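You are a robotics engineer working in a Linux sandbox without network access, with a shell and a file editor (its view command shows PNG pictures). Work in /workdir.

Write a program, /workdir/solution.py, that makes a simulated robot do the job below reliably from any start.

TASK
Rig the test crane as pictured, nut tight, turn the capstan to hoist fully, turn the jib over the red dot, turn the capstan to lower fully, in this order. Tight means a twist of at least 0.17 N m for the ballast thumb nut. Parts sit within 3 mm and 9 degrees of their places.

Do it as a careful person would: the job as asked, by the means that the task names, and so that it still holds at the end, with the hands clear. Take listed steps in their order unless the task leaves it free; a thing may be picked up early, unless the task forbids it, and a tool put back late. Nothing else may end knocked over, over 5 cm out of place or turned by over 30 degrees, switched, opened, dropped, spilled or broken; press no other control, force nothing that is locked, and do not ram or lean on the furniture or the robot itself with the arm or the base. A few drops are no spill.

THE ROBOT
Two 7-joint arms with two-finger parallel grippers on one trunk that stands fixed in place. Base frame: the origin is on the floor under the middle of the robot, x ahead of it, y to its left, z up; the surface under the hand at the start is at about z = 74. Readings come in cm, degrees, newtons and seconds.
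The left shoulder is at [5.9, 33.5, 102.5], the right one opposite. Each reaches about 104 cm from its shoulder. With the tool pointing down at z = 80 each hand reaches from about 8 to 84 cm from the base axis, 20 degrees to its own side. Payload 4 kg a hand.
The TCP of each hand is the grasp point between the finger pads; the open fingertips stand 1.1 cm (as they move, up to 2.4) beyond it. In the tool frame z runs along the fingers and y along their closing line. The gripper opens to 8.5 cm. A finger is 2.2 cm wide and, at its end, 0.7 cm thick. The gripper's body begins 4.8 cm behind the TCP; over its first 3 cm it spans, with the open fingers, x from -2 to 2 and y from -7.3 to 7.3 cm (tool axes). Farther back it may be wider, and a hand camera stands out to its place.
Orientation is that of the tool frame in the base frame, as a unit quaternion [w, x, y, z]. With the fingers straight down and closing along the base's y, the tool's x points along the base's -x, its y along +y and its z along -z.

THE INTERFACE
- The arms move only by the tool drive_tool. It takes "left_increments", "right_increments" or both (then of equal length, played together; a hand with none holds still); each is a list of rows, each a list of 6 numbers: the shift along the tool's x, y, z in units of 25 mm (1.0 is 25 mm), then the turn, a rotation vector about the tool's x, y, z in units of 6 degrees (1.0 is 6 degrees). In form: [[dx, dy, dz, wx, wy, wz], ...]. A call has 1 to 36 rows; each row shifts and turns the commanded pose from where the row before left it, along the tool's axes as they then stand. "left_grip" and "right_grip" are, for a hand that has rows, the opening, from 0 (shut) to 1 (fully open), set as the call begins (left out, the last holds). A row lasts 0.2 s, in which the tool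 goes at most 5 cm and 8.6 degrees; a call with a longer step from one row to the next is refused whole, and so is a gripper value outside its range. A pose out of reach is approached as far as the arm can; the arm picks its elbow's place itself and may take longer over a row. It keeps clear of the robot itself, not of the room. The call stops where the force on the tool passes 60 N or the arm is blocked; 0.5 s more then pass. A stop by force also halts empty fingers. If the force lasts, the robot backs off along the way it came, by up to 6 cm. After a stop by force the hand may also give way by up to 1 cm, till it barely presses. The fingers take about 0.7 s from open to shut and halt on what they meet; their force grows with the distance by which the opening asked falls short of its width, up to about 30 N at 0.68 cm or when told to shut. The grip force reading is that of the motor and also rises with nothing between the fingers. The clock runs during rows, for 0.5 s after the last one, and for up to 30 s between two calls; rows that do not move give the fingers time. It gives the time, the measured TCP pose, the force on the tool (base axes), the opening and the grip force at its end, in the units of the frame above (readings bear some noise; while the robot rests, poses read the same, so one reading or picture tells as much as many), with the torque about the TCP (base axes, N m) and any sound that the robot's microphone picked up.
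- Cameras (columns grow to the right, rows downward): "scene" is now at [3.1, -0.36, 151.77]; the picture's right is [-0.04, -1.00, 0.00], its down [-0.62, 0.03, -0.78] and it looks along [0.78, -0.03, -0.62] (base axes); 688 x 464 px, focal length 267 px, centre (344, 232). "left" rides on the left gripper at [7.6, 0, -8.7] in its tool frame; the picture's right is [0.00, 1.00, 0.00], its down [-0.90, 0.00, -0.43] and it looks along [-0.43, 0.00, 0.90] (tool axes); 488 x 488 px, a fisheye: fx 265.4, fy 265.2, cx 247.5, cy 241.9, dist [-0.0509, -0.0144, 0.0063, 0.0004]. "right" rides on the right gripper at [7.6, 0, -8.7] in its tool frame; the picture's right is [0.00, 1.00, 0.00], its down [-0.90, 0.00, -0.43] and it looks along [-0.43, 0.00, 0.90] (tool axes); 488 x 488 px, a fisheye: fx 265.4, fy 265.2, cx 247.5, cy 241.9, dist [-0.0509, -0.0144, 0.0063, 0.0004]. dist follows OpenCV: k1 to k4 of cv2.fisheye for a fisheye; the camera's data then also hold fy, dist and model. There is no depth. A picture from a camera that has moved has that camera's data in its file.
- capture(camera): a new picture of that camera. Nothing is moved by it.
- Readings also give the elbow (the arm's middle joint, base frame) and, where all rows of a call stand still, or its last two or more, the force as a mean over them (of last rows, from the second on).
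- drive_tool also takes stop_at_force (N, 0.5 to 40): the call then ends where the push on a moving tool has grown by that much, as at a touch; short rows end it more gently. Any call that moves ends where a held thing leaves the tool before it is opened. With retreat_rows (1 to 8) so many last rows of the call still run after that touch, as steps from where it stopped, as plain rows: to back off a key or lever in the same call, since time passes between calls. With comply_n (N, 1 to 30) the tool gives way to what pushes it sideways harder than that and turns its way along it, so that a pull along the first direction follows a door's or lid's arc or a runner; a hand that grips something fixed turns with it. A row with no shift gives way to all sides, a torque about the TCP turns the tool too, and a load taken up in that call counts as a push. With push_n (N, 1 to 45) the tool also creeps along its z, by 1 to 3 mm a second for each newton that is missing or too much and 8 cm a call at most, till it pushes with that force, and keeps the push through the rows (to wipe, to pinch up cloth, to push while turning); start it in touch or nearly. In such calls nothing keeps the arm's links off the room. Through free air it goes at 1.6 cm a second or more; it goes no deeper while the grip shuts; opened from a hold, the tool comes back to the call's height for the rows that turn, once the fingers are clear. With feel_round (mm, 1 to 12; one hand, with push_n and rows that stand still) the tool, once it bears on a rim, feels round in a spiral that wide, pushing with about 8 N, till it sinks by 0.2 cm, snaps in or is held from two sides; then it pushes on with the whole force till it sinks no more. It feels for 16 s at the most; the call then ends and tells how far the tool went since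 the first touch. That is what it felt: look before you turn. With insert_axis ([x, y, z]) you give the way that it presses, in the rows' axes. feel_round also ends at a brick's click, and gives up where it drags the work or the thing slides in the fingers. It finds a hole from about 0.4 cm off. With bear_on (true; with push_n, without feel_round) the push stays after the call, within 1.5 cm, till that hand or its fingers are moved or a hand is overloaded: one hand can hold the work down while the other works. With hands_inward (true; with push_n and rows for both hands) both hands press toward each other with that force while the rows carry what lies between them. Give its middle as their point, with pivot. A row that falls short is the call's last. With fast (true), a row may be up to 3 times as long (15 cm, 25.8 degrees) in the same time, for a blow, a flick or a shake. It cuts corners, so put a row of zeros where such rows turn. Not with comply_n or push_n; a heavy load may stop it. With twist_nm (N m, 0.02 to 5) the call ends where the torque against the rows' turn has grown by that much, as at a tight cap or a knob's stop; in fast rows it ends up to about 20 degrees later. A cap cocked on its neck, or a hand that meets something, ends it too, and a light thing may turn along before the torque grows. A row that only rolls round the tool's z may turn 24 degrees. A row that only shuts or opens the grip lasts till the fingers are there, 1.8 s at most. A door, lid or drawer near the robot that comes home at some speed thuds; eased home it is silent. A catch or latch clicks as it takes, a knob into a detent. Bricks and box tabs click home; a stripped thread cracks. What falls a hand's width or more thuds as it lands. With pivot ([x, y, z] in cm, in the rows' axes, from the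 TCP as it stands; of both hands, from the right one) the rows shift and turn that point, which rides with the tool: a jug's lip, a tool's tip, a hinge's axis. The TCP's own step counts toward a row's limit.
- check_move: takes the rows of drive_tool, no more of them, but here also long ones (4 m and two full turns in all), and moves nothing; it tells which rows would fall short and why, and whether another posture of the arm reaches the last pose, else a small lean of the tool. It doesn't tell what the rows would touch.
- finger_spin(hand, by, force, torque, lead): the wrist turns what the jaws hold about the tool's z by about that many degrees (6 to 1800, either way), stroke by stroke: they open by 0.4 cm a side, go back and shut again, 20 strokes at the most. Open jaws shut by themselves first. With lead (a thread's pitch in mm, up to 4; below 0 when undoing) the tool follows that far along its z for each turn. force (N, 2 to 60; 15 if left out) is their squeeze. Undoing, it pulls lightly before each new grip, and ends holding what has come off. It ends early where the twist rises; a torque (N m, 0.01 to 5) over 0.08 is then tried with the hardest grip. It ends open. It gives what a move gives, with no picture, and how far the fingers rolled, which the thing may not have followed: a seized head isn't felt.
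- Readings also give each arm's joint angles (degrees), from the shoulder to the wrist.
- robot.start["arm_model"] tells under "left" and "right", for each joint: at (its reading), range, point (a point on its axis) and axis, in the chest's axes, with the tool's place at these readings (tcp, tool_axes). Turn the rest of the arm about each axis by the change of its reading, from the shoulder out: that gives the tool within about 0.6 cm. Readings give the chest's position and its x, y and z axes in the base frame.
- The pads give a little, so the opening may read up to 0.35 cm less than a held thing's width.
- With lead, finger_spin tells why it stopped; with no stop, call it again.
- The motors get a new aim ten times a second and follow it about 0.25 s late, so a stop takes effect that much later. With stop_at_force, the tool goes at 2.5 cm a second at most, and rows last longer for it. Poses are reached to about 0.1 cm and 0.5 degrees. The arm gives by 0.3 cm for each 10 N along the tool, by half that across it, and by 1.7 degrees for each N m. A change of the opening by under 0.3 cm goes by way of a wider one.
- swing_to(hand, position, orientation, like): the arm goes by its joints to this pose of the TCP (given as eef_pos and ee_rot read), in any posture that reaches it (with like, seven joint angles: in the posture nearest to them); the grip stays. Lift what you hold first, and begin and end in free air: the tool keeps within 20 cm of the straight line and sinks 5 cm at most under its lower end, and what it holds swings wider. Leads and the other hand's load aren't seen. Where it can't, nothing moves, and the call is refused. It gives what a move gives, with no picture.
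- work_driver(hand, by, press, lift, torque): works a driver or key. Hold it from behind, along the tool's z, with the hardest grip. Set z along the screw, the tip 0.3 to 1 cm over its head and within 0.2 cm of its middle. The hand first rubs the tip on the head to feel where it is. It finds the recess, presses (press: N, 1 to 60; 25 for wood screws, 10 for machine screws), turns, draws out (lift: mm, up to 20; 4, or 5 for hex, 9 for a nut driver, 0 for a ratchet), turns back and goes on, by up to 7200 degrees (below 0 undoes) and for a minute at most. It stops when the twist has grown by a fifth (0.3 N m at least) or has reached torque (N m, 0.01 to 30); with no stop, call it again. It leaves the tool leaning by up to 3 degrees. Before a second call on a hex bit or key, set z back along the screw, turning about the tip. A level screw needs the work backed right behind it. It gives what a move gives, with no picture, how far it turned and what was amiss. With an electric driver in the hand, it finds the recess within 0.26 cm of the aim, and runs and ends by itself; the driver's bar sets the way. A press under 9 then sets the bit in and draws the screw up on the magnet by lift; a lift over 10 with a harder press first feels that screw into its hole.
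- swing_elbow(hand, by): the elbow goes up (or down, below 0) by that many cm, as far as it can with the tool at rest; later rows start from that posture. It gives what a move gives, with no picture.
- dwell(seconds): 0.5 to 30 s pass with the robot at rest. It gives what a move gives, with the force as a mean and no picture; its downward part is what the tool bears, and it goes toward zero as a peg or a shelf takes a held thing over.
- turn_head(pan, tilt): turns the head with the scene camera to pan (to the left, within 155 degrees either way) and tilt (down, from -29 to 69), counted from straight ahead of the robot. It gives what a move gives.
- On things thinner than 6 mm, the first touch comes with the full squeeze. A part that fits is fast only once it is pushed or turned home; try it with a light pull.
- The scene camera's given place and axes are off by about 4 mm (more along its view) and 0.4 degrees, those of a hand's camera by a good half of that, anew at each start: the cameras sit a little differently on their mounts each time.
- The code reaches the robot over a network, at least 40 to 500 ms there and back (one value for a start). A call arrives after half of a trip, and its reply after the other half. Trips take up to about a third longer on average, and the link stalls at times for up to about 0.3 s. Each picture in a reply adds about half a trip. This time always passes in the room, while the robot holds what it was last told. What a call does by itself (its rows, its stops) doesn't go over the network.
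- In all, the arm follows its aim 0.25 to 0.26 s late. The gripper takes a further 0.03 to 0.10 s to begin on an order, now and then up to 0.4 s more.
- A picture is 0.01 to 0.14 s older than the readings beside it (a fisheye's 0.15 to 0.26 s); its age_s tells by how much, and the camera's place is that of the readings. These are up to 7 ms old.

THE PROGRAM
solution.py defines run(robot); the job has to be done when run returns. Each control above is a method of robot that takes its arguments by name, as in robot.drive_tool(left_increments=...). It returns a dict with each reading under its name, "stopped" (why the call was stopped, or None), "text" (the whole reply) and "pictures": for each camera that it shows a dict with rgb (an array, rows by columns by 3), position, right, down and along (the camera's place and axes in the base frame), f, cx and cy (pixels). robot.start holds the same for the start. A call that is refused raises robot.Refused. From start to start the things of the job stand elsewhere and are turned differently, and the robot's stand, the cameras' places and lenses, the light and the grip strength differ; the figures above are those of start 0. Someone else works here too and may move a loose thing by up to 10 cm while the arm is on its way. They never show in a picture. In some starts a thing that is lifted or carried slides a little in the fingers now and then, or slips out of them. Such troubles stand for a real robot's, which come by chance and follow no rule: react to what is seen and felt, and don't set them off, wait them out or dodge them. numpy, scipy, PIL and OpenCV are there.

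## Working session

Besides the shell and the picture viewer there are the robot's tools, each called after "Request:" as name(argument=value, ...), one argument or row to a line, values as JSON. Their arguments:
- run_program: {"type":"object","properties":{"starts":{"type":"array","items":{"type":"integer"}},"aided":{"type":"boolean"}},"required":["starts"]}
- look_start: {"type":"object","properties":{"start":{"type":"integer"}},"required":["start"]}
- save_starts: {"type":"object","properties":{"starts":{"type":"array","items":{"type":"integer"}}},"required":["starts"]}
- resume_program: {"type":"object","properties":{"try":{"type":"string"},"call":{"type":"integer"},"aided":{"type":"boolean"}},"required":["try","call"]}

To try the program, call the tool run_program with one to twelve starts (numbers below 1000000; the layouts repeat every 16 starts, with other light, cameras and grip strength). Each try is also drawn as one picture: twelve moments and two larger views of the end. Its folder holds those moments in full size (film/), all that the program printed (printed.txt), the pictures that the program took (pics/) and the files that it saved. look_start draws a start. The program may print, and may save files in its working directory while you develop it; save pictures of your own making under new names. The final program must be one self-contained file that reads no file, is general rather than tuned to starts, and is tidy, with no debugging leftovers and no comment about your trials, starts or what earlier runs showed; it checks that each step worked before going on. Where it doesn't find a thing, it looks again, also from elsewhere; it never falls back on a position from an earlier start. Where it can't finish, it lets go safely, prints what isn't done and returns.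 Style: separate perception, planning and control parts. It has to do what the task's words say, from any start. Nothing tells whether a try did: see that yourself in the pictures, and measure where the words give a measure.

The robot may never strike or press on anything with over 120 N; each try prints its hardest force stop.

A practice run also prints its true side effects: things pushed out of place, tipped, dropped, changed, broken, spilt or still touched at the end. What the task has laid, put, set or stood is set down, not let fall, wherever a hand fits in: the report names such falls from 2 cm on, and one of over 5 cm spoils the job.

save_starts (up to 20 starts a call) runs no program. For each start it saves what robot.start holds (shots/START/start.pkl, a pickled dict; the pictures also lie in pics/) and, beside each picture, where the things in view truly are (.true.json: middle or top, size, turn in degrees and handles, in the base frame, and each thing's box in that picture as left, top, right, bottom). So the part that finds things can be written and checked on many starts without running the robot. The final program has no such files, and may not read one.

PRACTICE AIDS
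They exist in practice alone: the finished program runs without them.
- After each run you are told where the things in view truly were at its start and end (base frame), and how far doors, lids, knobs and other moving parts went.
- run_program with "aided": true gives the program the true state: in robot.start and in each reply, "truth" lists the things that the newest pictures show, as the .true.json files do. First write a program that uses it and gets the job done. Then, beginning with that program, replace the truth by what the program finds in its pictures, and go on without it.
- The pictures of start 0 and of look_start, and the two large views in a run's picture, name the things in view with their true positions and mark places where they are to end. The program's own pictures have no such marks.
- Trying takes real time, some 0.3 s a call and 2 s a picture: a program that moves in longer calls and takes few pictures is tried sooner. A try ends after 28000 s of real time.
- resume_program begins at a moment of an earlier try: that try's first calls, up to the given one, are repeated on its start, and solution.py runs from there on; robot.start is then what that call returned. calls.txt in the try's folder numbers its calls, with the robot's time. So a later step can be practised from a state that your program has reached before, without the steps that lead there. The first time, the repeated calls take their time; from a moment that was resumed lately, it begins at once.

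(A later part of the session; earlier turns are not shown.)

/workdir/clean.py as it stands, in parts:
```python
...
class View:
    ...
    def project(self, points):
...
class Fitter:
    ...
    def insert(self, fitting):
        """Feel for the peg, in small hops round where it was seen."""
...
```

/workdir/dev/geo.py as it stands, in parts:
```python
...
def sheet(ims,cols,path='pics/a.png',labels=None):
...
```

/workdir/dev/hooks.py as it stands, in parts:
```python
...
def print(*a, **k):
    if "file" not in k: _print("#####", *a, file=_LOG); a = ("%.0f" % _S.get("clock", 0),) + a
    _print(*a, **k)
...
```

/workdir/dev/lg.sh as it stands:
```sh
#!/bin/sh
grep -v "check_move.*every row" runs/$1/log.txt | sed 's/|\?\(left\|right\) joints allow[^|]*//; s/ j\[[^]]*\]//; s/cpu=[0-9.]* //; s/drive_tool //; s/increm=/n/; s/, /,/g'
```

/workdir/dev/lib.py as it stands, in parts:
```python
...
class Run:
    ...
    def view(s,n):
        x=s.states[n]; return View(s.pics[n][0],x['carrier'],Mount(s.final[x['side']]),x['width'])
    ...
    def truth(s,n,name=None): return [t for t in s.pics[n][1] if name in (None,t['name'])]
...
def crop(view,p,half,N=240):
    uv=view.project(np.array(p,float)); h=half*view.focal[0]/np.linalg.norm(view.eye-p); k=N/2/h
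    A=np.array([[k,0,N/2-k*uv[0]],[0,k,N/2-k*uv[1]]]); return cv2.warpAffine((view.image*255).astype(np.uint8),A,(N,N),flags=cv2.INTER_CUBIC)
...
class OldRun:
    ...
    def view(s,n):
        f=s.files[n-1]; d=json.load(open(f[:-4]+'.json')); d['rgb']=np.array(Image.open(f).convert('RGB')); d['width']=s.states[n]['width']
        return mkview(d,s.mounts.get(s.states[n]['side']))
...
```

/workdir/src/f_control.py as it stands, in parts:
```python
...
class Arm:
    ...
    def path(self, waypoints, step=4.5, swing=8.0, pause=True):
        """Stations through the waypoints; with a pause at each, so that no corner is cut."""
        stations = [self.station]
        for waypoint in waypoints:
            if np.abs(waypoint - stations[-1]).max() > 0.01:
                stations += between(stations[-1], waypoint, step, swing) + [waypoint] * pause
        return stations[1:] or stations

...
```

```bash
cd /workdir; cat src/b_shapes.py
```

```text
# =============================================================================
# Shapes of the things: solids, their outlines and their coloured surfaces.
# =============================================================================


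@dataclass
class Box:
    low: tuple
    high: tuple
    colour: str = ""
    outlined: bool = True

    def blocks(self, origin, offsets):
        """Where along origin + t * offset each ray enters the box (inf if never)."""
        enter, leave = -np.inf, np.inf
        for axis in range(3):
            scale = 1 / (offsets[:, axis] + 1e-12)
            a, b = (self.low[axis] - origin[..., axis]) * scale, (self.high[axis] - origin[..., axis]) * scale
            enter, leave = np.maximum(enter, np.minimum(a, b)), np.minimum(leave, np.maximum(a, b))
        return np.where((enter < leave) & (leave > 0), enter, np.inf)

    def edges(self, spacing):
        """Rows of point, tangent and the normals of the two faces that meet there."""
        bounds, rows = np.array([self.low, self.high], float), []
        for axis, i, j in itertools.product(range(3), range(2), range(2)):
            a, b = (axis + 1) % 3, (axis + 2) % 3
            along = steps(bounds[0, axis] + 0.1, bounds[1, axis] - 0.1, spacing)
            row = np.zeros((len(along), 4, 3))
            row[:, 0, axis], row[:, 0, a], row[:, 0, b] = along, bounds[i, a], bounds[j, b]
            row[:, 1, axis], row[:, 2, a], row[:, 3, b] = 1, 2 * i - 1, 2 * j - 1
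            rows.append(row)
        return np.concatenate(rows)

    def surface(self, spacing):
        """Rows of point and normal; the normal is as long as the patch is large."""
        bounds, rows = np.array([self.low, self.high], float), []
        size = bounds[1] - bounds[0]
        for axis, side in itertools.product(range(3), range(2)):
            a, b = (axis + 1) % 3, (axis + 2) % 3
            u, v = np.meshgrid(steps(*bounds[:, a], spacing), steps(*bounds[:, b], spacing))
            row = np.zeros((u.size, 2, 3))
            row[:, 0, a], row[:, 0, b], row[:, 0, axis] = u.ravel(), v.ravel(), bounds[side, axis]
            row[:, 1, axis] = (2 * side - 1) * size[a] * size[b] / u.size
            rows.append(row)
        return np.concatenate(rows)

    def corners(self):
        return np.array(list(itertools.product(*zip(self.low, self.high))), float)

    def contains(self, points, margin=0.0):
        return ((points > np.array(self.low) - margin) & (points < np.array(self.high) + margin)).all(-1)


@dataclass
class Cylinder:
    """An upright cylinder."""
    x: float
    y: float
    bottom: float
    top: float
    radius: float
    colour: str = ""
    outlined: bool = True

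    def blocks(self, origin, offsets):
        x, y, (dx, dy, dz) = origin[..., 0] - self.x, origin[..., 1] - self.y, offsets.T + 1e-12
        a, b = dx * dx + dy * dy, x * dx + y * dy
        square = b * b - a * (x * x + y * y - self.radius ** 2)
        root = np.sqrt(np.maximum(square, 0))
        low, high = (self.bottom - origin[..., 2]) / dz, (self.top - origin[..., 2]) / dz
        enter = np.maximum((-b - root) / a, np.minimum(low, high))
        leave = np.minimum((-b + root) / a, np.maximum(low, high))
        return np.where((square > 0) & (enter < leave) & (leave > 0), enter, np.inf)

    def edges(self, spacing):
        out, rows = ring(max(10, round(6.3 * self.radius / spacing))), []
        for z, normal in ((self.bottom, -Z), (self.top, Z)):
            points = (self.x, self.y, z) + self.radius * out
            rows.append(np.stack([points, np.cross(Z, out), out, 0 * out + normal], 1))
        out = ring(24)
        lean = np.tan(np.pi / 24) * np.cross(Z, out)
        for z in steps(self.bottom + 0.05, self.top - 0.05, spacing):
            rows.append(np.stack([(self.x, self.y, z) + self.radius * out, 0 * out + Z, out + lean, out - lean], 1))
        return np.concatenate(rows)

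    def surface(self, spacing):
        out, rows = ring(max(6, round(6.3 * self.radius / spacing))), []
        heights, radii = steps(self.bottom, self.top, spacing), steps(0, self.radius, spacing)
        area = 6.3 * self.radius * (self.top - self.bottom) / len(out) / len(heights)
        for z in heights:
            rows.append(np.stack([(self.x, self.y, z) + self.radius * out, area * out], 1))
        for radius in radii:
            out = ring(max(3, round(6.3 * radius / spacing)))
            area = 6.3 * radius * self.radius / len(radii) / len(out)
            for z, normal in ((self.bottom, -Z), (self.top, Z)):
                rows.append(np.stack([(self.x, self.y, z) + radius * out, 0 * out + area * normal], 1))
        return np.concatenate(rows)

    def corners(self):
        rim = self.radius * ring(24)
        return np.concatenate([rim + (self.x, self.y, z) for z in (self.bottom, self.top)])

    def contains(self, points, margin=0.0):
        radial = np.hypot(points[..., 0] - self.x, points[..., 1] - self.y)
        return ((radial < self.radius + margin) & (points[..., 2] > self.bottom - margin)
                & (points[..., 2] < self.top + margin))


class Placed:
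    """A solid that stands in a frame of its own."""

    def __init__(self, frame, solid):
        self.frame, self.back, self.solid = frame, inverse(frame), solid
        self.colour, self.outlined = solid.colour, solid.outlined

    def carried(self, rows):
        rows = rows @ self.frame[:3, :3].T
        rows[:, 0] += self.frame[:3, 3]
        return rows

    def blocks(self, origin, offsets):
        return self.solid.blocks(apply(self.back, origin), offsets @ self.frame[:3, :3])

    def edges(self, spacing):
        return self.carried(self.solid.edges(spacing))

    def surface(self, spacing):
        return self.carried(self.solid.surface(spacing))

    def corners(self):
        return apply(self.frame, self.solid.corners())

    def contains(self, points, margin=0.0):
        return self.solid.contains(apply(self.back, points), margin)


class Shape:
    """Solids that belong together. rests are the directions that can point up when it lies still;
    period is the turn about its z after which it is the same again (0 if it is round); mark is the point
    by which it catches the eye, if that isn't its middle."""

    def __init__(self, name, solids, spacing, colour="", rests=(Z,), period=360, mark=None):
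        self.name, self.solids, self.spacing = name, solids, spacing
        self.colour, self.rests, self.period = colour, unit(rests), period
        self.corners = np.concatenate([solid.corners() for solid in solids])
        self.bounds = Box(self.corners.min(0), self.corners.max(0))
        self.middle = (self.bounds.low + self.bounds.high) / 2
        self.radius = np.linalg.norm(self.corners - self.middle, axis=1).max()
        self.mark, self.play = (self.middle, min(8, 0.85 * self.radius)) if mark is None else (np.array(mark), 0.5)
        self.patches, self.patch_owners = self.bare([solid.surface(1.5 * spacing) for solid in solids])
        self.colours = np.array([solid.colour for solid in solids])[self.patch_owners]
        self.edges, self.edge_owners = self.bare([solid.edges(spacing)[:None if solid.outlined else 0]
                                                  for solid in solids])
        self.sharp = (self.edges[:, 2] * self.edges[:, 3]).sum(1) < 0.5
        self.cloud = np.concatenate([self.patches[:, 0], self.edges[self.sharp, 0], self.corners])

    def bare(self, groups):
        """The rows of all the solids that no other solid covers, and whose they are."""
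        rows, owners = np.concatenate(groups), np.repeat(range(len(groups)), [len(group) for group in groups])
        outside = rows[:, 0] + 0.005 * unit(rows[:, 1] if rows.shape[1] == 2 else rows[:, 2] + rows[:, 3])
        covered = np.any([solid.contains(outside) for solid in self.solids], 0)
        return rows[~covered], owners[~covered]

    def blocks(self, origin, offsets):
        entry = self.bounds.blocks(origin, offsets)
        near = np.isfinite(entry)
        if near.any():
            entry[near] = np.min([solid.blocks(origin, offsets[near]) for solid in self.solids], 0)
        return entry

    def unhidden(self, eyes, points, owners):
        offsets = points - eyes
        offsets -= 0.06 * unit(offsets)
        return np.all([(solid.blocks(eyes, offsets) > 1) | (owners == index)
                       for index, solid in enumerate(self.solids)], 0)

    def outline(self, eyes):
        """The edge points that show, as indices of eye and of edge, and which of them are rims."""
        points, normals = self.edges[:, 0], self.edges[:, 2:]
        facing = [eyes @ normals[:, side].T - (points * normals[:, side]).sum(1) for side in (0, 1)]
        least = np.minimum(*facing)
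        rim = (np.maximum(*facing) > 0) & (least < 0)
        crease = self.sharp & (least > 0.25 * np.linalg.norm(eyes - self.middle, axis=1, keepdims=True))
        eye, edge = np.nonzero(rim | crease)
        shown = self.unhidden(eyes[eye], points[edge], self.edge_owners[edge])
        return eye[shown], edge[shown], rim[eye, edge][shown]

    def faces(self, eyes):
        """The patches that show, as indices of eye and of patch, and how large they look."""
        points, normals = self.patches[:, 0], self.patches[:, 1]
        eye, patch = np.nonzero(eyes @ normals.T > (points * normals).sum(1))
        shown = self.unhidden(eyes[eye], points[patch], self.patch_owners[patch])
        eye, patch = eye[shown], patch[shown]
        return eye, patch, (normals[patch] * unit(eyes[eye] - points[patch])).sum(1)


@dataclass(eq=False)
class Thing:
    shape: Shape
    pose: np.ndarray

    @property
    def middle(self):
        return apply(self.pose, self.shape.middle)

    @property
    def mark(self):
        return apply(self.pose, self.shape.mark)

    @property
    def tilt(self):
        return angle_between(self.pose[:3, 2], Z)

    @property
    def corners(self):
        return apply(self.pose, self.shape.corners)

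    def blocks(self, origin, offsets):
        return self.shape.blocks(apply(inverse(self.pose), origin), offsets @ self.pose[:3, :3])

    def moved(self, change):
        """The thing shifted by change[:3] and turned about its middle by change[3:]."""
        around = pose(self.middle)
        return Thing(self.shape, nudged(around, change) @ inverse(around) @ self.pose)


def fingertip(width):
    """How far the fingertips stand beyond the TCP at this opening."""
    return min(2.39, np.sqrt(5.715 ** 2 - (width / 2 - 0.49) ** 2) - 3.234)


@functools.cache
def gripper(width):
    """The fingers at this opening and the gripper's body, in the tool frame."""
    tip, boxes = fingertip(width), [Box((-2, -4, -7.8), (2, 4, -4.8))]
    links = max(6.5 - width / 2, 3.1)
    for side in (-1, 1):
        for x, inner, outer, back, front in ((1.15, 0, 0.8, 0.9, 0), (1.15, 0, 1.3, 2.3, 0.9), (1.15, 0, 2.0, 4.2, 2.3),
                                             (2.0, -0.3, 1.2, 7.5, 4.2), (1.4, 1.2, links, 9.0, 4.2)):
            y = sorted(side * (width / 2 + np.array([inner, outer])))
            boxes.append(Box((-x, y[0], tip - back), (x, y[1], tip - front)))
    return Shape("gripper", boxes, 1.0)


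FULL_OPENING = 8.5
PAD_HALF_WIDTH = 1.15
UPPER_ARM, FOREARM, WRIST_BACK = 42.0, 31.4, 31.0
WRIST = Shape("wrist and camera", [
    Cylinder(0, 0, -16, -7.8, 4.5),
    Cylinder(0, 0, -WRIST_BACK - 6, -16, 6.0),
    Box((0, -4, -15), (10.5, 4, -7.2)),
], 1.5)
NOMINAL_MOUNT = pose((7.6, 0, -8.7), np.array([Y, unit([-0.9026, 0, -0.4304]), unit([-0.4304, 0, 0.9026])]).T)

TABLE = 74.0
DECK_HEIGHT = 6.68
PLATE_HEIGHT = 1.3
JIB_REACH = 14.8
CAPSTAN = np.array([-3.4, 0, 0])
STUD = np.array([-8.98, 0, 0])

# The crane's turning part: origin on the deck over the pivot, x along the jib.
CRANE = Shape("crane", [
    Box((-10.64, -5.155, -0.48), (4.94, 5.155, 0), "green"),
    Box((0.12, 3.10, 0), (3.85, 4.47, 0.74), "black"),
    Box((1.53, -4.36, 0), (3.86, -3.00, 0.72), "black"),
    Cylinder(CAPSTAN[0], 0, 0, 2.45, 1.8, outlined=False),
    Cylinder(CAPSTAN[0], 0, 2.45, 2.56, 1.8, "white"),
    Cylinder(CAPSTAN[0], 0, 2.56, 3.28, 0.684),
    Cylinder(CAPSTAN[0], 0, 3.28, 4.12, 0.265),
    Cylinder(STUD[0], 0, 0, 4.38, 0.26),
    Cylinder(STUD[0], 1.99, 0, 3.48, 0.226),
    Cylinder(STUD[0], -1.99, 0, 3.48, 0.226),
    Box((1.0, -1.4, 0), (3.6, 1.4, 2.2), outlined=False),
    Placed(pose((2.7, 0, 1), turn(Y * 34)), Box((-1.25, -1.3, 0), (1.25, 1.3, 22.3), outlined=False)),
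], 0.3, "green")
# What stands still under it, in the same frame while the jib is at home.
SITE = Shape("test site", [
    Box((-17.5, -10, -DECK_HEIGHT), (17.5, 17, PLATE_HEIGHT - DECK_HEIGHT)),
    Box((-7, -6.5, PLATE_HEIGHT - DECK_HEIGHT), (7, 6.5, -0.5), outlined=False),
], 0.7)
WORKS = Shape("what stands on the deck", CRANE.solids[1:], 2.0)
TRACKS = Shape("tracks", [Box((-7, -6.5, PLATE_HEIGHT - DECK_HEIGHT), (7, 6.5, -0.5))], 2.0)
ROPE = Shape("rope", [Box((JIB_REACH - 0.9, -0.9, -4), (JIB_REACH + 0.9, 0.9, 19))], 0.7)
HOOK = Shape("hook block", [Box((-0.5, -0.5, -0.75), (0.5, 0.5, 0.75), "yellow")], 0.15, "yellow")
DOT = Shape("red dot", [Cylinder(0, 0, 0, 0.02, 2.35, "red")], 0.3, "red", period=0)
DOT_SURROUND = Shape("red dot", [Cylinder(0, 0, 0, 0.02, 2.9)], 2.0)
BOARD = Shape("parts board", [Box((-12.5, -10.5, 0), (12.5, 10.5, 0.6), "blue")], 0.6, "blue", period=180)
BOARD_PINS = Shape("pin on the board, whichever way round it lies",
                   [Cylinder(0.25 * side, -6.5 * side, 0.6, 1.4, 0.45) for side in (-1, 1)], 0.3)
LEAFLET = Shape("leaflet", [
    Placed(pose((-9.65, 0, 0), turn(Y * 28)), Box((0, -21, 0), (0.05, 21, 30.0), "print")),
], 1.0, "print")

SLAB = Shape("ballast slab", [
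    Box((-1.5, -2.9, 0), (1.5, 2.9, 1.2), "yellow"),
    *(Cylinder(0, y, -0.01, 1.21, radius) for y, radius in ((-2, 0.29), (0, 0.34), (2, 0.29))),
], 0.22, "yellow", rests=(Z, X, Y), period=180)
NUT = Shape("thumb nut", [
    Cylinder(0, 0, 0.55, 1.5, 1.2, "brass"),
    Cylinder(0, 0, 0, 0.55, 0.6, "brass"),
    Cylinder(0, 0, -0.01, 1.51, 0.3),
], 0.15, "brass", rests=(Z, -Z, X, (0.68, 0, 0.74)), period=0)
HOOD = Shape("engine hood", [
    Box((-2.5, -1.25, 0), (2.5, 1.25, 2.45), "green"),
    Box((-2.05, -0.86, 2.45), (-0.22, 0.86, 2.46), "striped", outlined=False),
    Cylinder(1.25, 0, 2.45, 3.2, 0.26, "not green"),
], 0.22, "green", rests=(Z, (0.21, 0, -0.98), X, -X, Y, -Y))
STACK = Shape("exhaust stack", [
    Cylinder(0, 0, 0, 2.62, 0.64, "dim"),
    Cylinder(0, 0, 2.62, 2.94, 0.45, outlined=False),
    Cylinder(0, 0, 2.94, 3.8, 0.29, "speck"),
], 0.13, "speck", rests=(Z, X), period=0, mark=(0, 0, 3.45))
CAB = Shape("cab", [
    Box((-1.775, -1.25, 0), (1.775, 1.25, 3.75), "green"),
    Box((-1.87, -1.33, 3.75), (1.99, 1.33, 3.97), "white"),
    Box((0.63, -0.89, 3.97), (1.69, 0.89, 3.98), "black"),
    Box((-0.2, -1.26, 2.1), (1.5, 1.26, 3.4), "not green"),
    Box((1.775, -1.0, 1.55), (1.785, 1.0, 3.45), "not green"),
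], 0.22, "green", rests=(Z, -Z, X, -X, Y, -Y))
KNOB = Shape("capstan knob", [Cylinder(0, 0, 0, 1.8, 1.48, "red")], 0.18, "red", rests=(Z, X), period=0)
```

```bash
cd /workdir; grep -n "recognise crane cab\|recognise cab\|judge cab\|judge crane cab\|PIC\|#####" runs/014_start106/log.txt | grep -B2 -A1 "cab" | head -60 | cut -c1-220
```

```text
95:67 t=90.4 cpu=0.0 search>views>_look>look capture l  PIC 17
102:71 t=97.2 cpu=0.0 search>views>_look>look capture l  PIC 18
104:   * recognise cab [76.26, 32.29, 75.97] yaw -34.4 tilt 0.0 ERR [-0.04, 0.09, -0.03] tyaw -34.0 ttilt 0 score 24.8 col 0.95 rim 0.83 shown 1.00
109:74 t=105.5 cpu=0.0 search>views>_look>look capture l  PIC 19
--
647:505 t=796.1 cpu=0.0 gap_on_peg>views>_look>look capture r  PIC 83
650:508 t=800.6 cpu=0.0 gap_on_peg>views>_look>look capture r  PIC 84
654:##### Now fitting the cab.
659:513 t=809.1 cpu=0.0 inspect>views>_look>look capture l  PIC 85
663:517 t=814.7 cpu=0.0 inspect>views>_look>look capture l  PIC 86
664:   * recognise cab [76.36, 32.2, 75.86] yaw -34.3 tilt 0.1 ERR [0.06, 0.0, -0.14] tyaw -34.0 ttilt 0 score 44.9 col 0.90 rim 0.77 shown 1.00
668:521 t=822.9 cpu=0.0 relay>pick>_look>look capture l  PIC 87
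669:   * judge cab [76.32, 32.19, 75.88] yaw -34.2 tilt 0.1 ERR [0.02, -0.01, -0.12] tyaw -34.0 ttilt 0 score 10.1 col 0.53 rim 0.64 shown 1.00
684:536 t=846.6 cpu=0.0 inspect>views>_look>look capture r  PIC 88
688:540 t=849.7 cpu=0.0 inspect>views>_look>look capture r  PIC 89
689:   * recognise cab [43.51, -5.1, 75.99] yaw -90.0 tilt 0.7 ERR [0.01, 0.0, -0.01] tyaw -90.0 ttilt 0 score 40.4 col 0.23 rim 0.82 shown 1.00
690:##### Setback: the cab isn't where it was seen.
695:545 t=856.3 cpu=0.0 search>views>_look>look capture r  PIC 90
700:549 t=859.0 cpu=0.0 search>views>_look>look capture r  PIC 91
701:   * recognise cab [43.45, -5.09, 75.98] yaw -90.4 tilt 0.1 ERR [-0.05, 0.01, -0.02] tyaw -90.0 ttilt 0 score 23.8 col 0.69 rim 0.89 shown 1.00
705:552 t=863.1 cpu=0.0 inspect>views>_look>look capture r  PIC 92
709:556 t=866.2 cpu=0.0 inspect>views>_look>look capture r  PIC 93
710:   * recognise cab [43.5, -5.09, 75.97] yaw -90.2 tilt 0.3 ERR [0.0, 0.01, -0.03] tyaw -90.0 ttilt 0 score 36.6 col 0.24 rim 0.82 shown 1.00
711:##### Setback: the cab isn't where it was seen.
715:560 t=872.0 cpu=0.0 search>views>_look>look capture r  PIC 94
--
723:566 t=875.6 cpu=0.0 search>views>_look>look capture r  PIC 96
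727:569 t=877.9 cpu=0.0 search>views>_look>look capture r  PIC 97
728:   * recognise cab [42.89, -4.45, 75.99] yaw -177.5 tilt 180.0 ERR [-0.61, 0.65, -0.01] tyaw -90.0 ttilt 0 score 6.0 col 0.88 rim 0.81 shown 0.25
732:572 t=882.5 cpu=0.0 search>views>_look>look capture r  PIC 98
733:   * recognise cab [43.35, -4.98, 75.99] yaw -94.0 tilt 0.0 ERR [-0.15, 0.12, -0.01] tyaw -90.0 ttilt 0 score 7.4 col 0.91 rim 0.85 shown 0.24
738:576 t=887.8 cpu=0.0 search>views>_look>look capture r  PIC 99
--
829:649 t=956.8 cpu=0.0 search>views>_look>look capture l  PIC 117
836:655 t=963.7 cpu=0.0 search>views>_look>look capture r  PIC 118
837:   * recognise cab [43.5, -5.05, 75.97] yaw -90.0 tilt 0.1 ERR [0.0, 0.05, -0.03] tyaw -90.0 ttilt 0 score 31.6 col 0.65 rim 0.80 shown 1.00
842:659 t=969.0 cpu=0.0 inspect>views>_look>look capture r  PIC 119
845:662 t=970.9 cpu=0.0 inspect>views>_look>look capture r  PIC 120
846:   * recognise cab [43.51, -5.12, 75.96] yaw -90.1 tilt 0.3 ERR [0.01, -0.02, -0.04] tyaw -90.0 ttilt 0 score 41.1 col 0.24 rim 0.83 shown 1.00
847:##### Setback: the cab isn't where it was seen.
851:666 t=976.3 cpu=0.0 search>views>_look>look capture r  PIC 121
855:669 t=978.1 cpu=0.0 search>views>_look>look capture r  PIC 122
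856:   * recognise cab [43.47, -5.07, 75.99] yaw -90.4 tilt 0.1 ERR [-0.03, 0.03, -0.01] tyaw -90.0 ttilt 0 score 22.9 col 0.68 rim 0.88 shown 1.00
860:672 t=981.8 cpu=0.0 inspect>views>_look>look capture r  PIC 123
863:675 t=983.8 cpu=0.0 inspect>views>_look>look capture r  PIC 124
864:   * recognise cab [43.51, -5.1, 76.04] yaw -90.2 tilt 0.3 ERR [0.01, 0.0, 0.04] tyaw -90.0 ttilt 0 score 35.7 col 0.20 rim 0.82 shown 1.00
865:##### Setback: the cab isn't where it was seen.
869:679 t=989.0 cpu=0.0 search>views>_look>look capture r  PIC 125
--
877:685 t=992.4 cpu=0.0 search>views>_look>look capture r  PIC 127
882:689 t=995.5 cpu=0.0 search>views>_look>look capture r  PIC 128
883:   * recognise cab [42.85, -4.51, 75.99] yaw -178.4 tilt 180.0 ERR [-0.65, 0.59, -0.01] tyaw -90.0 ttilt 0 score 6.2 col 0.90 rim 0.82 shown 0.25
887:692 t=999.3 cpu=0.0 search>views>_look>look capture r  PIC 129
888:   * recognise cab [43.38, -5.0, 75.99] yaw -93.8 tilt 0.0 ERR [-0.12, 0.1, -0.01] tyaw -90.0 ttilt 0 score 5.9 col 0.86 rim 0.86 shown 0.18
893:696 t=1004.3 cpu=0.0 search>views>_look>look capture r  PIC 130
--
980:765 t=1068.3 cpu=0.0 search>views>_look>look capture l  PIC 148
987:771 t=1074.8 cpu=0.0 search>views>_look>look capture r  PIC 149
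988:   * recognise cab [43.49, -5.05, 75.97] yaw -89.7 tilt 0.1 ERR [-0.01, 0.05, -0.03] tyaw -90.0 ttilt 0 score 31.8 col 0.67 rim 0.80 shown 1.00
992:774 t=1078.8 cpu=0.0 inspect>views>_look>look capture r  PIC 150
```

```bash
cd /workdir/dev; export OMP_NUM_THREADS=1 OPENBLAS_NUM_THREADS=1; cat geo.py | head -40; cat > tmp.py <<'E'
from lib import *
r=Run('014_start106')
ims=[]
for n in (85,86,88,89):
    v=r.view(n); t=r.truth(n,'crane cab')[0]
    c=crop(v,t['centre'],4.5,300); ims.append(c)
    v2=v; g=(v.colours['green']+1)/2; import copy; v2=copy.copy(v); v2.image=np.repeat(g[...,None],3,2); ims.append(crop(v2,t['centre'],4.5,300))
    print(n,v.image.mean((0,1)))
geo.sheet(ims,4)
E
python3 tmp.py
```

```text
import numpy as np, cv2, pickle
from PIL import Image
def load(p): return pickle.load(open(p,'rb'))
def axes(c):
    M=np.array([c['right'],c['down'],c['along']],float)
    u,_,v=np.linalg.svd(M); return u@v
def project(c,P):
    P=np.asarray(P,float); q=(P-c['position'])@axes(c).T
    if c.get('model')=='fisheye':
        r=np.hypot(q[...,0],q[...,1])+1e-12; th=np.arctan2(r,q[...,2]); k=c['dist']; t2=th*th
        d=th*(1+t2*(k[0]+t2*(k[1]+t2*(k[2]+t2*k[3]))))/r
        return np.stack([c['f']*d*q[...,0]+c['cx'],c['fy']*d*q[...,1]+c['cy']],-1)
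    return np.stack([c['f']*q[...,0]/q[...,2]+c['cx'],c['f']*q[...,1]/q[...,2]+c['cy']],-1)
def ray(c,uv):
    uv=np.asarray(uv,float); x=(uv[...,0]-c['cx'])/c['f']; y=(uv[...,1]-c['cy'])/c.get('fy',c['f'])
    if c.get('model')=='fisheye':
        d=np.hypot(x,y)+1e-12; th=d.copy(); k=c['dist']
        for _ in range(12):
            t2=th*th; th=d/(1+t2*(k[0]+t2*(k[1]+t2*(k[2]+t2*k[3]))))
        q=np.stack([np.sin(th)*x/d,np.sin(th)*y/d,np.cos(th)],-1)
    else:
        q=np.stack([x,y,np.ones_like(x)],-1); q/=np.linalg.norm(q,axis=-1,keepdims=True)
    return q@axes(c)
def onz(c,uv,z):
    d=ray(c,uv); return c['position']+d*((z-c['position'][2])/d[...,2])[...,None]
def tri(cs,uvs):
    A=np.zeros((3,3));b=np.zeros(3)
    for c,uv in zip(cs,uvs):
        d=ray(c,uv);M=np.eye(3)-np.outer(d,d);A+=M;b+=M@c['position']
    P=np.linalg.solve(A,b)
    return P,[float(np.linalg.norm(project(c,P)-uv)) for c,uv in zip(cs,uvs)]
def sample(c,P,interp=cv2.INTER_CUBIC):
    uv=project(c,P).astype(np.float32)
    return cv2.remap(c['rgb'],uv[...,0],uv[...,1],interp)
def ortho(c,cx,cy,z,half,n=600,grid=1.0,hy=None):
    """top view: x up, y left"""
    hy=hy or half; m=int(n*hy/half)
    xs=cx+half-(np.arange(n)+.5)*2*half/n; ys=cy+hy-(np.arange(m)+.5)*2*hy/m
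    X,Y=np.meshgrid(xs,ys,indexing='ij')
    im=sample(c,np.stack([X,Y,np.full_like(X,z)],-1)).copy()
85 [0.41832805 0.4096705  0.33058074]
86 [0.3876924  0.41481614 0.38502297]
88 [0.51174    0.46217436 0.3545965 ]
89 [0.5366698  0.5063215  0.42144567]Traceback (most recent call last):
  File "/workdir/dev/tmp.py", line 9, in <module>
    geo.sheet(ims,4)
    ~~~~~~~~~^^^^^^^
  File "/workdir/dev/geo.py", line 63, in sheet
    Image.fromarray(W).save(path)
    ~~~~~~~~~~~~~~~~~~~~~~~^^^^^^
    fp = builtins.open(filename, "w+b")
FileNotFoundError: [Errno 2] No such file or directory: 'pics/a.png'
```

```bash
cd /workdir; export OMP_NUM_THREADS=1 OPENBLAS_NUM_THREADS=1; python3 dev/tmp.py
```

```text
85 [0.41832805 0.4096705  0.33058074]
86 [0.3876924  0.41481614 0.38502297]
88 [0.51174    0.46217436 0.3545965 ]
89 [0.5366698  0.5063215  0.42144567]
```

View /workdir/pics/a.png

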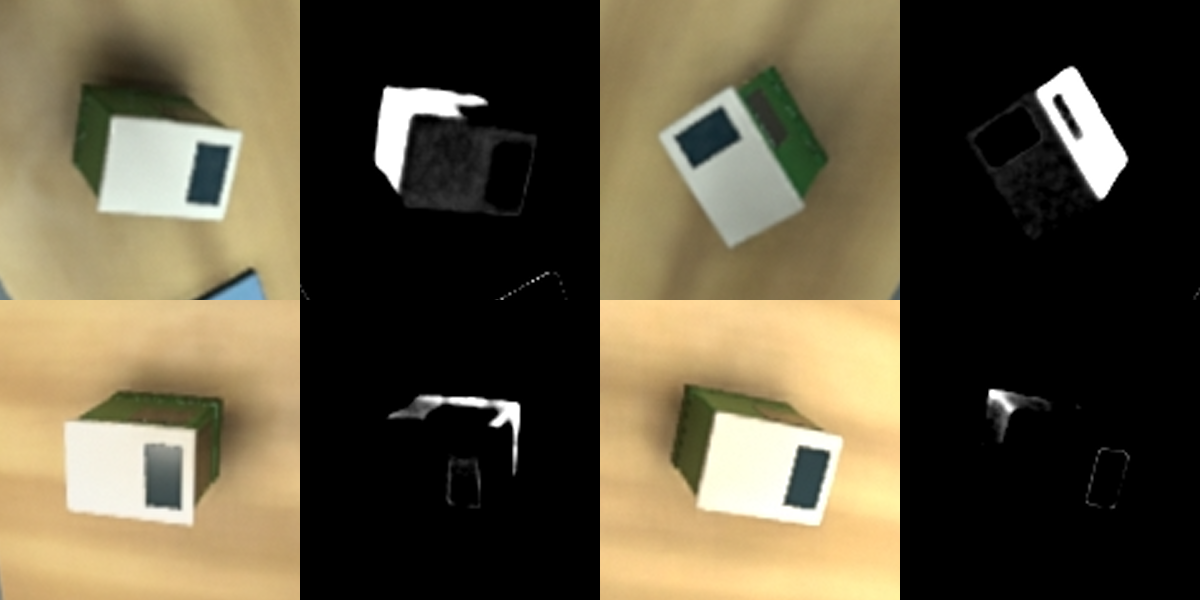

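```bash
cd /workdir; export OMP_NUM_THREADS=1 OPENBLAS_NUM_THREADS=1; cat > dev/tmp.py <<'E'
from lib import *
import os
print(Run('014_start106').truth(88,'crane cab'))
out=[]
for d in sorted(glob.glob('runs/014_*')):
    r=Run(os.path.basename(d)); k=0; ims=[]
    for n,x in r.states.items():
        if 'inspect' in x['where'] or 'pick' in x['where'] or 'search' in x['where']:
            for t in r.truth(n,'crane cab'):
                if x['held'] or x['fitted']>=7: continue
                p=r.pics[n][0]; dist=np.linalg.norm(np.array(p['position'])-t['centre'])
                if dist<32: out.append((d,n,x['where'],dist,t))
print(len(out))
pickle.dump(out,open('/tmp/cabs.pkl','wb'))
ims=[]
for d in sorted(set(o[0] for o in out)):
    r=Run(os.path.basename(d)); mine=[o for o in out if o[0]==d and 'search' not in o[2]]
    mine=[o for o in mine if np.linalg.norm(r.view(o[1]).project(np.array(o[4]['centre'],float))-244)<150][:40]
    for i in np.linspace(0,len(mine)-1,4).astype(int):
        ims.append(crop(r.view(mine[i][1]),mine[i][4]['centre'],4.5,150))
geo.sheet(ims,8)
E
time python3 dev/tmp.py
```

```text
[{'name': 'crane cab', 'centre': [43.5, -5.1, 76.0], 'size': [3.9, 2.7, 4.0], 'yaw': -90.0, 'tilt': 0, 'foot_top_z': [74.0, 77.9]}]
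1269
real	2m26.279s
user	2m16.125s
sys	0m5.176s
```

View /workdir/pics/a.png

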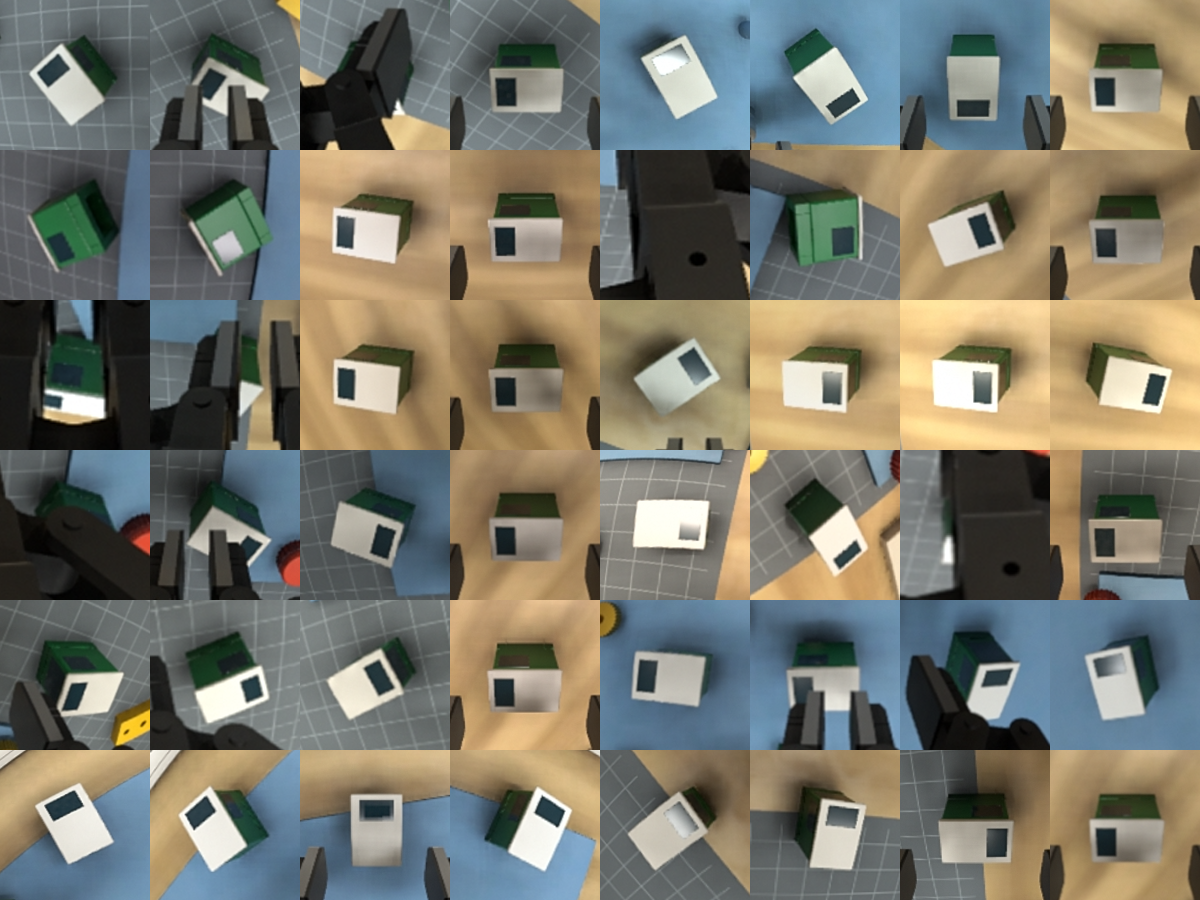

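```bash
cd /workdir; grep -n "\.colour\b" src/*.py; cat > /tmp/e.py <<'E'
import sys; sys.path.insert(0,'/workdir/dev')
from ed import *
E
cat dev/ed.py; sh dev/lg.sh 014_start101 | grep -n "#####\|recognise ballast\|engage\|lower\|fit_held" | cut -c1-200 | sed -n 1,70p
```

```text
src/b_shapes.py:114:        self.colour, self.outlined = solid.colour, solid.outlined
src/b_shapes.py:144:        self.colour, self.rests, self.period = colour, unit(rests), period
src/b_shapes.py:151:        self.colours = np.array([solid.colour for solid in solids])[self.patch_owners]
src/c_vision.py:177:        if colour == shape.colour:
src/d_world.py:26:        self.crane = Thing(Shape(CRANE.name, solids, CRANE.spacing, CRANE.colour), self.crane.pose)
src/d_world.py:108:    coloured = shape.patches[shape.colours == shape.colour, 0].mean(0)
src/d_world.py:109:    for spot, area in blobs(view, shape.colour, centre, span, height + coloured[2], others)[:3]:
src/d_world.py:146:    return match.shown > 0.6 and min(match.colour, match.rim) > 0.4 and min(match.colour, 0.8) + match.rim > 1.2
src/d_world.py:195:    matches = [match for match in matches if match.score > 1.5 and match.colour > 0.6 and match.shown > 0.6
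src/d_world.py:247:    return best.thing.pose[2, 3] - world.crane.pose[2, 3] if best.colour > 0.5 else None
src/g_job.py:59:    if match and match.rim > 0.3 and match.colour > 0.6:
src/g_job.py:151:        if match.shown > 0.4 and (match.colour < 0.3 or match.rim < 0.2):
src/g_job.py:337:        there = match.colour > 0.45 and match.rim > 0.35 and np.hypot(*error[:2]) < 0.4 and error[2] > -0.35
def sub(path, old, new):
    path='/workdir/src/'+path; s=open(path).read()
    assert s.count(old)==1, (path, s.count(old), old[:70])
    open(path,'w').write(s.replace(old,new))
def cut(path, a, b, new):
    """replace from marker a up to (not including) marker b"""
    path='/workdir/src/'+path; s=open(path).read()
    assert s.count(a)==1, (path, s.count(a), a)
    i=s.index(a); j=s.index(b,i+1) if b else len(s)
    open(path,'w').write(s[:i]+new+s[j:])
1:##### Now finding the crane.
59:   * recognise ballast slab [77.24,0.62,75.21] yaw 31.8 tilt 0.0 ERR [0.04,0.02,0.01] tyaw -148.0 ttilt 0 score 28.0 col 0.95 rim 0.88 shown 1.00
60:   * recognise ballast slab [64.11,13.62,75.17] yaw 35.4 tilt 0.0 ERR [0.01,0.02,-0.03] tyaw -144.0 ttilt 0 score 26.5 col 0.93 rim 0.89 shown 1.00
76:   * recognise ballast slab [71.8,26.67,74.61] yaw 44.5 tilt 0.0 ERR [-0.0,0.07,0.01] tyaw 45.0 ttilt 0 score 27.9 col 0.99 rim 0.88 shown 1.00
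86:   * recognise ballast slab [77.16,0.55,75.25] yaw 31.6 tilt 1.5 ERR [-0.04,-0.05,0.05] tyaw -148.0 ttilt 0 score 29.2 col 0.96 rim 0.90 shown 0.88
92:##### Now fitting the ballast slab.
98:   * recognise ballast slab [64.17,13.63,75.27] yaw 35.6 tilt 0.1 ERR [0.07,0.03,0.07] tyaw -144.0 ttilt 0 score 58.3 col 0.95 rim 0.91 shown 1.00
116:   * recognise ballast slab [43.45,-10.55,74.63] yaw -60.0 tilt 0.1 ERR [-0.05,-0.05,0.03] tyaw 120.0 ttilt 0 score 64.4 col 0.99 rim 0.87 shown 1.00
121:##### Setback: the ballast slab has been moved.
130:   * recognise ballast slab [77.26,0.57,75.24] yaw 31.9 tilt 0.0 ERR [0.06,-0.03,0.04] tyaw -148.0 ttilt 0 score 60.8 col 0.97 rim 0.85 shown 1.00
148:   * recognise ballast slab [43.44,-10.4,75.31] yaw -30.9 tilt 12.6 ERR [0.04,0.0,0.01] tyaw 149.0 ttilt 12 score 62.0 col 0.99 rim 0.82 shown 1.00
166:   * recognise ballast slab [43.33,-10.56,75.25] yaw -30.9 tilt 12.9 ERR [0.03,-0.06,0.05] tyaw 149.0 ttilt 13 score 64.8 col 0.99 rim 0.82 shown 1.00
183:   * recognise ballast slab [43.31,-10.51,75.27] yaw 148.7 tilt 13.2 ERR [0.01,-0.01,0.07] tyaw 149.0 ttilt 13 score 70.0 col 0.99 rim 0.83 shown 1.00
196:##### Setback: the ballast slab won't stand upright.
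203:   * recognise ballast slab [43.46,-10.5,75.29] yaw 149.1 tilt 13.3 ERR [-0.04,-0.0,-0.01] tyaw 149.0 ttilt 13 score 64.8 col 0.99 rim 0.82 shown 1.00
221:   * recognise ballast slab [43.68,-10.41,75.26] yaw 150.9 tilt 14.7 ERR [-0.02,-0.01,0.06] tyaw 151.0 ttilt 15 score 61.1 col 1.00 rim 0.86 shown 1.00
240:   * recognise ballast slab [43.43,-10.64,75.24] yaw 151.0 tilt 14.4 ERR [0.03,-0.04,0.04] tyaw 151.0 ttilt 14 score 63.2 col 1.00 rim 0.85 shown 1.00
257:   * recognise ballast slab [43.26,-10.45,75.36] yaw 148.1 tilt 13.3 ERR [0.06,0.05,0.16] tyaw 148.0 ttilt 13 score 64.0 col 0.99 rim 0.80 shown 1.00
270:##### Setback: the ballast slab won't stand upright.
277:   * recognise ballast slab [43.33,-10.54,75.27] yaw 148.5 tilt 13.0 ERR [0.03,0.06,0.07] tyaw 148.0 ttilt 13 score 64.8 col 0.99 rim 0.81 shown 1.00
294:   * recognise ballast slab [43.34,-10.4,75.26] yaw 148.9 tilt 13.3 ERR [-0.06,0.0,-0.04] tyaw 149.0 ttilt 13 score 64.4 col 0.99 rim 0.81 shown 1.00
311:   * recognise ballast slab [43.57,-10.54,75.34] yaw 150.5 tilt 15.1 ERR [0.07,-0.04,0.14] tyaw 150.0 ttilt 15 score 60.6 col 1.00 rim 0.85 shown 1.00
328:   * recognise ballast slab [43.34,-10.36,75.27] yaw 148.7 tilt 13.4 ERR [0.04,-0.06,-0.03] tyaw 149.0 ttilt 13 score 64.6 col 0.99 rim 0.81 shown 1.00
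341:##### Setback: the ballast slab won't stand upright.
347:   * recognise ballast slab [43.54,-10.42,75.28] yaw 150.1 tilt 14.8 ERR [0.04,-0.02,-0.02] tyaw 150.0 ttilt 15 score 60.8 col 1.00 rim 0.85 shown 1.00
365:   * recognise ballast slab [43.29,-10.51,75.24] yaw 148.2 tilt 13.0 ERR [-0.01,-0.01,0.04] tyaw 148.0 ttilt 13 score 64.6 col 0.99 rim 0.81 shown 1.00
382:   * recognise ballast slab [43.45,-10.47,75.25] yaw 149.1 tilt 13.2 ERR [0.05,-0.07,-0.05] tyaw 149.0 ttilt 13 score 64.7 col 0.99 rim 0.81 shown 1.00
399:   * recognise ballast slab [43.34,-10.49,75.32] yaw 148.7 tilt 13.2 ERR [-0.06,0.01,0.12] tyaw 149.0 ttilt 13 score 64.2 col 0.99 rim 0.81 shown 1.00
412:##### Setback: the ballast slab won't stand upright.
418:   * recognise ballast slab [43.44,-10.6,75.22] yaw 149.5 tilt 11.8 ERR [0.04,-0.0,0.02] tyaw 150.0 ttilt 12 score 63.1 col 1.00 rim 0.84 shown 1.00
435:   * recognise ballast slab [43.4,-10.39,75.27] yaw 148.7 tilt 13.4 ERR [0.0,0.01,-0.03] tyaw 149.0 ttilt 13 score 65.0 col 0.99 rim 0.82 shown 1.00
454:   * recognise ballast slab [43.56,-10.5,75.28] yaw 150.1 tilt 14.7 ERR [-0.04,-0.0,0.08] tyaw 150.0 ttilt 15 score 61.1 col 1.00 rim 0.86 shown 1.00
471:   * recognise ballast slab [43.33,-10.52,75.3] yaw 148.9 tilt 13.1 ERR [0.03,-0.02,0.1] tyaw 149.0 ttilt 13 score 64.4 col 0.99 rim 0.81 shown 1.00
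484:##### Setback: the ballast slab won't stand upright.
490:   * recognise ballast slab [43.54,-10.71,75.26] yaw 150.8 tilt 14.6 ERR [0.04,-0.01,0.06] tyaw 151.0 ttilt 14 score 60.8 col 1.00 rim 0.85 shown 1.00
507:   * recognise ballast slab [43.37,-10.54,75.28] yaw 148.9 tilt 12.9 ERR [-0.03,-0.04,0.08] tyaw 149.0 ttilt 13 score 64.7 col 0.99 rim 0.81 shown 1.00
524:   * recognise ballast slab [43.36,-10.44,75.24] yaw 148.7 tilt 12.6 ERR [0.06,-0.04,-0.06] tyaw 149.0 ttilt 13 score 69.4 col 0.99 rim 0.80 shown 1.00
541:   * recognise ballast slab [43.67,-10.43,75.22] yaw 151.2 tilt 14.2 ERR [-0.03,-0.03,0.02] tyaw 151.0 ttilt 15 score 61.4 col 1.00 rim 0.86 shown 1.00
554:##### Setback: the ballast slab won't stand upright.
560:   * recognise ballast slab [43.51,-10.56,75.26] yaw 150.2 tilt 14.7 ERR [0.01,-0.06,0.06] tyaw 150.0 ttilt 15 score 60.9 col 1.00 rim 0.85 shown 1.00
577:   * recognise ballast slab [43.41,-10.38,75.28] yaw 148.7 tilt 13.5 ERR [0.01,0.02,-0.02] tyaw 149.0 ttilt 13 score 64.2 col 0.99 rim 0.81 shown 1.00
594:   * recognise ballast slab [43.58,-10.55,75.32] yaw 150.7 tilt 14.8 ERR [-0.02,0.05,0.12] tyaw 151.0 ttilt 15 score 63.2 col 1.00 rim 0.85 shown 1.00
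611:   * recognise ballast slab [43.37,-10.58,75.18] yaw 149.2 tilt 12.7 ERR [0.07,-0.08,-0.02] tyaw 149.0 ttilt 13 score 69.5 col 0.99 rim 0.80 shown 1.00
624:##### Setback: the ballast slab won't stand upright.
630:   * recognise ballast slab [43.26,-10.62,75.2] yaw 148.0 tilt 12.6 ERR [-0.04,-0.02,-0.0] tyaw 148.0 ttilt 13 score 65.3 col 0.99 rim 0.82 shown 1.00
647:   * recognise ballast slab [43.4,-10.37,75.29] yaw 148.6 tilt 13.5 ERR [-0.0,0.03,-0.01] tyaw 149.0 ttilt 13 score 64.4 col 0.99 rim 0.81 shown 1.00
664:   * recognise ballast slab [43.41,-10.56,75.26] yaw 148.7 tilt 12.9 ERR [0.01,-0.06,0.06] tyaw 149.0 ttilt 13 score 65.2 col 0.99 rim 0.82 shown 1.00
681:   * recognise ballast slab [43.44,-10.42,75.28] yaw 148.6 tilt 13.3 ERR [0.04,-0.02,-0.02] tyaw 149.0 ttilt 13 score 69.9 col 0.99 rim 0.82 shown 1.00
694:##### Setback: the ballast slab won't stand upright.
700:   * recognise ballast slab [43.38,-10.54,75.23] yaw 149.1 tilt 12.9 ERR [-0.02,-0.04,0.03] tyaw 149.0 ttilt 13 score 64.7 col 0.99 rim 0.81 shown 1.00
717:   * recognise ballast slab [43.34,-10.44,75.21] yaw 149.0 tilt 13.0 ERR [0.04,-0.04,0.01] tyaw 149.0 ttilt 13 score 65.3 col 1.00 rim 0.82 shown 1.00
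734:   * recognise ballast slab [43.29,-10.49,75.27] yaw 148.2 tilt 13.0 ERR [-0.01,0.01,0.07] tyaw 148.0 ttilt 13 score 64.6 col 0.99 rim 0.81 shown 1.00
751:   * recognise ballast slab [43.25,-10.54,75.29] yaw 148.0 tilt 12.9 ERR [-0.05,-0.04,0.09] tyaw 148.0 ttilt 13 score 64.4 col 0.99 rim 0.81 shown 1.00
764:##### Setback: the ballast slab won't stand upright.
770:   * recognise ballast slab [43.29,-10.57,75.31] yaw 149.0 tilt 12.9 ERR [-0.01,-0.07,0.11] tyaw 149.0 ttilt 13 score 64.4 col 0.99 rim 0.81 shown 1.00
787:   * recognise ballast slab [43.39,-10.44,75.31] yaw 148.4 tilt 13.3 ERR [-0.01,-0.04,0.11] tyaw 148.0 ttilt 13 score 65.1 col 0.99 rim 0.82 shown 1.00
805:   * recognise ballast slab [43.37,-10.48,75.27] yaw 148.8 tilt 12.9 ERR [0.07,0.02,0.07] tyaw 149.0 ttilt 13 score 68.9 col 0.99 rim 0.81 shown 1.00
822:   * recognise ballast slab [43.23,-10.55,75.25] yaw 148.2 tilt 12.9 ERR [0.03,0.05,0.05] tyaw 148.0 ttilt 13 score 63.9 col 0.99 rim 0.80 shown 1.00
835:##### Setback: the ballast slab won't stand upright.
841:   * recognise ballast slab [43.38,-10.57,75.25] yaw 148.9 tilt 12.8 ERR [-0.02,-0.07,0.05] tyaw 149.0 ttilt 13 score 64.5 col 0.99 rim 0.81 shown 1.00
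858:   * recognise ballast slab [43.36,-10.48,75.31] yaw 149.3 tilt 13.0 ERR [-0.04,0.02,0.11] tyaw 149.0 ttilt 13 score 65.3 col 0.99 rim 0.82 shown 1.00
875:   * recognise ballast slab [43.58,-10.55,75.25] yaw 149.6 tilt 14.3 ERR [-0.02,-0.05,0.05] tyaw 150.0 ttilt 15 score 61.3 col 1.00 rim 0.86 shown 1.00
893:   * recognise ballast slab [43.44,-10.48,75.35] yaw 151.6 tilt 13.6 ERR [0.04,0.02,0.05] tyaw 152.0 ttilt 13 score 63.0 col 1.00 rim 0.84 shown 1.00
907:##### Setback: the ballast slab won't stand upright.
913:   * recognise ballast slab [43.42,-10.43,75.28] yaw 148.5 tilt 13.2 ERR [0.02,-0.03,-0.02] tyaw 148.0 ttilt 13 score 64.8 col 0.99 rim 0.81 shown 1.00
930:   * recognise ballast slab [43.38,-10.51,75.3] yaw 148.5 tilt 13.1 ERR [-0.02,-0.01,0.1] tyaw 149.0 ttilt 13 score 64.0 col 0.99 rim 0.80 shown 1.00
947:   * recognise ballast slab [43.23,-10.6,75.26] yaw 148.8 tilt 12.7 ERR [0.03,0.0,0.06] tyaw 149.0 ttilt 13 score 64.6 col 0.99 rim 0.81 shown 1.00
964:   * recognise ballast slab [43.45,-10.46,75.35] yaw 149.4 tilt 12.1 ERR [0.05,-0.06,0.05] tyaw 149.0 ttilt 12 score 65.2 col 1.00 rim 0.83 shown 1.00
977:##### Setback: the ballast slab won't stand upright.
983:   * recognise ballast slab [43.46,-10.54,75.26] yaw 150.4 tilt 13.1 ERR [0.06,-0.04,0.06] tyaw 150.0 ttilt 13 score 62.9 col 1.00 rim 0.84 shown 1.00
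```

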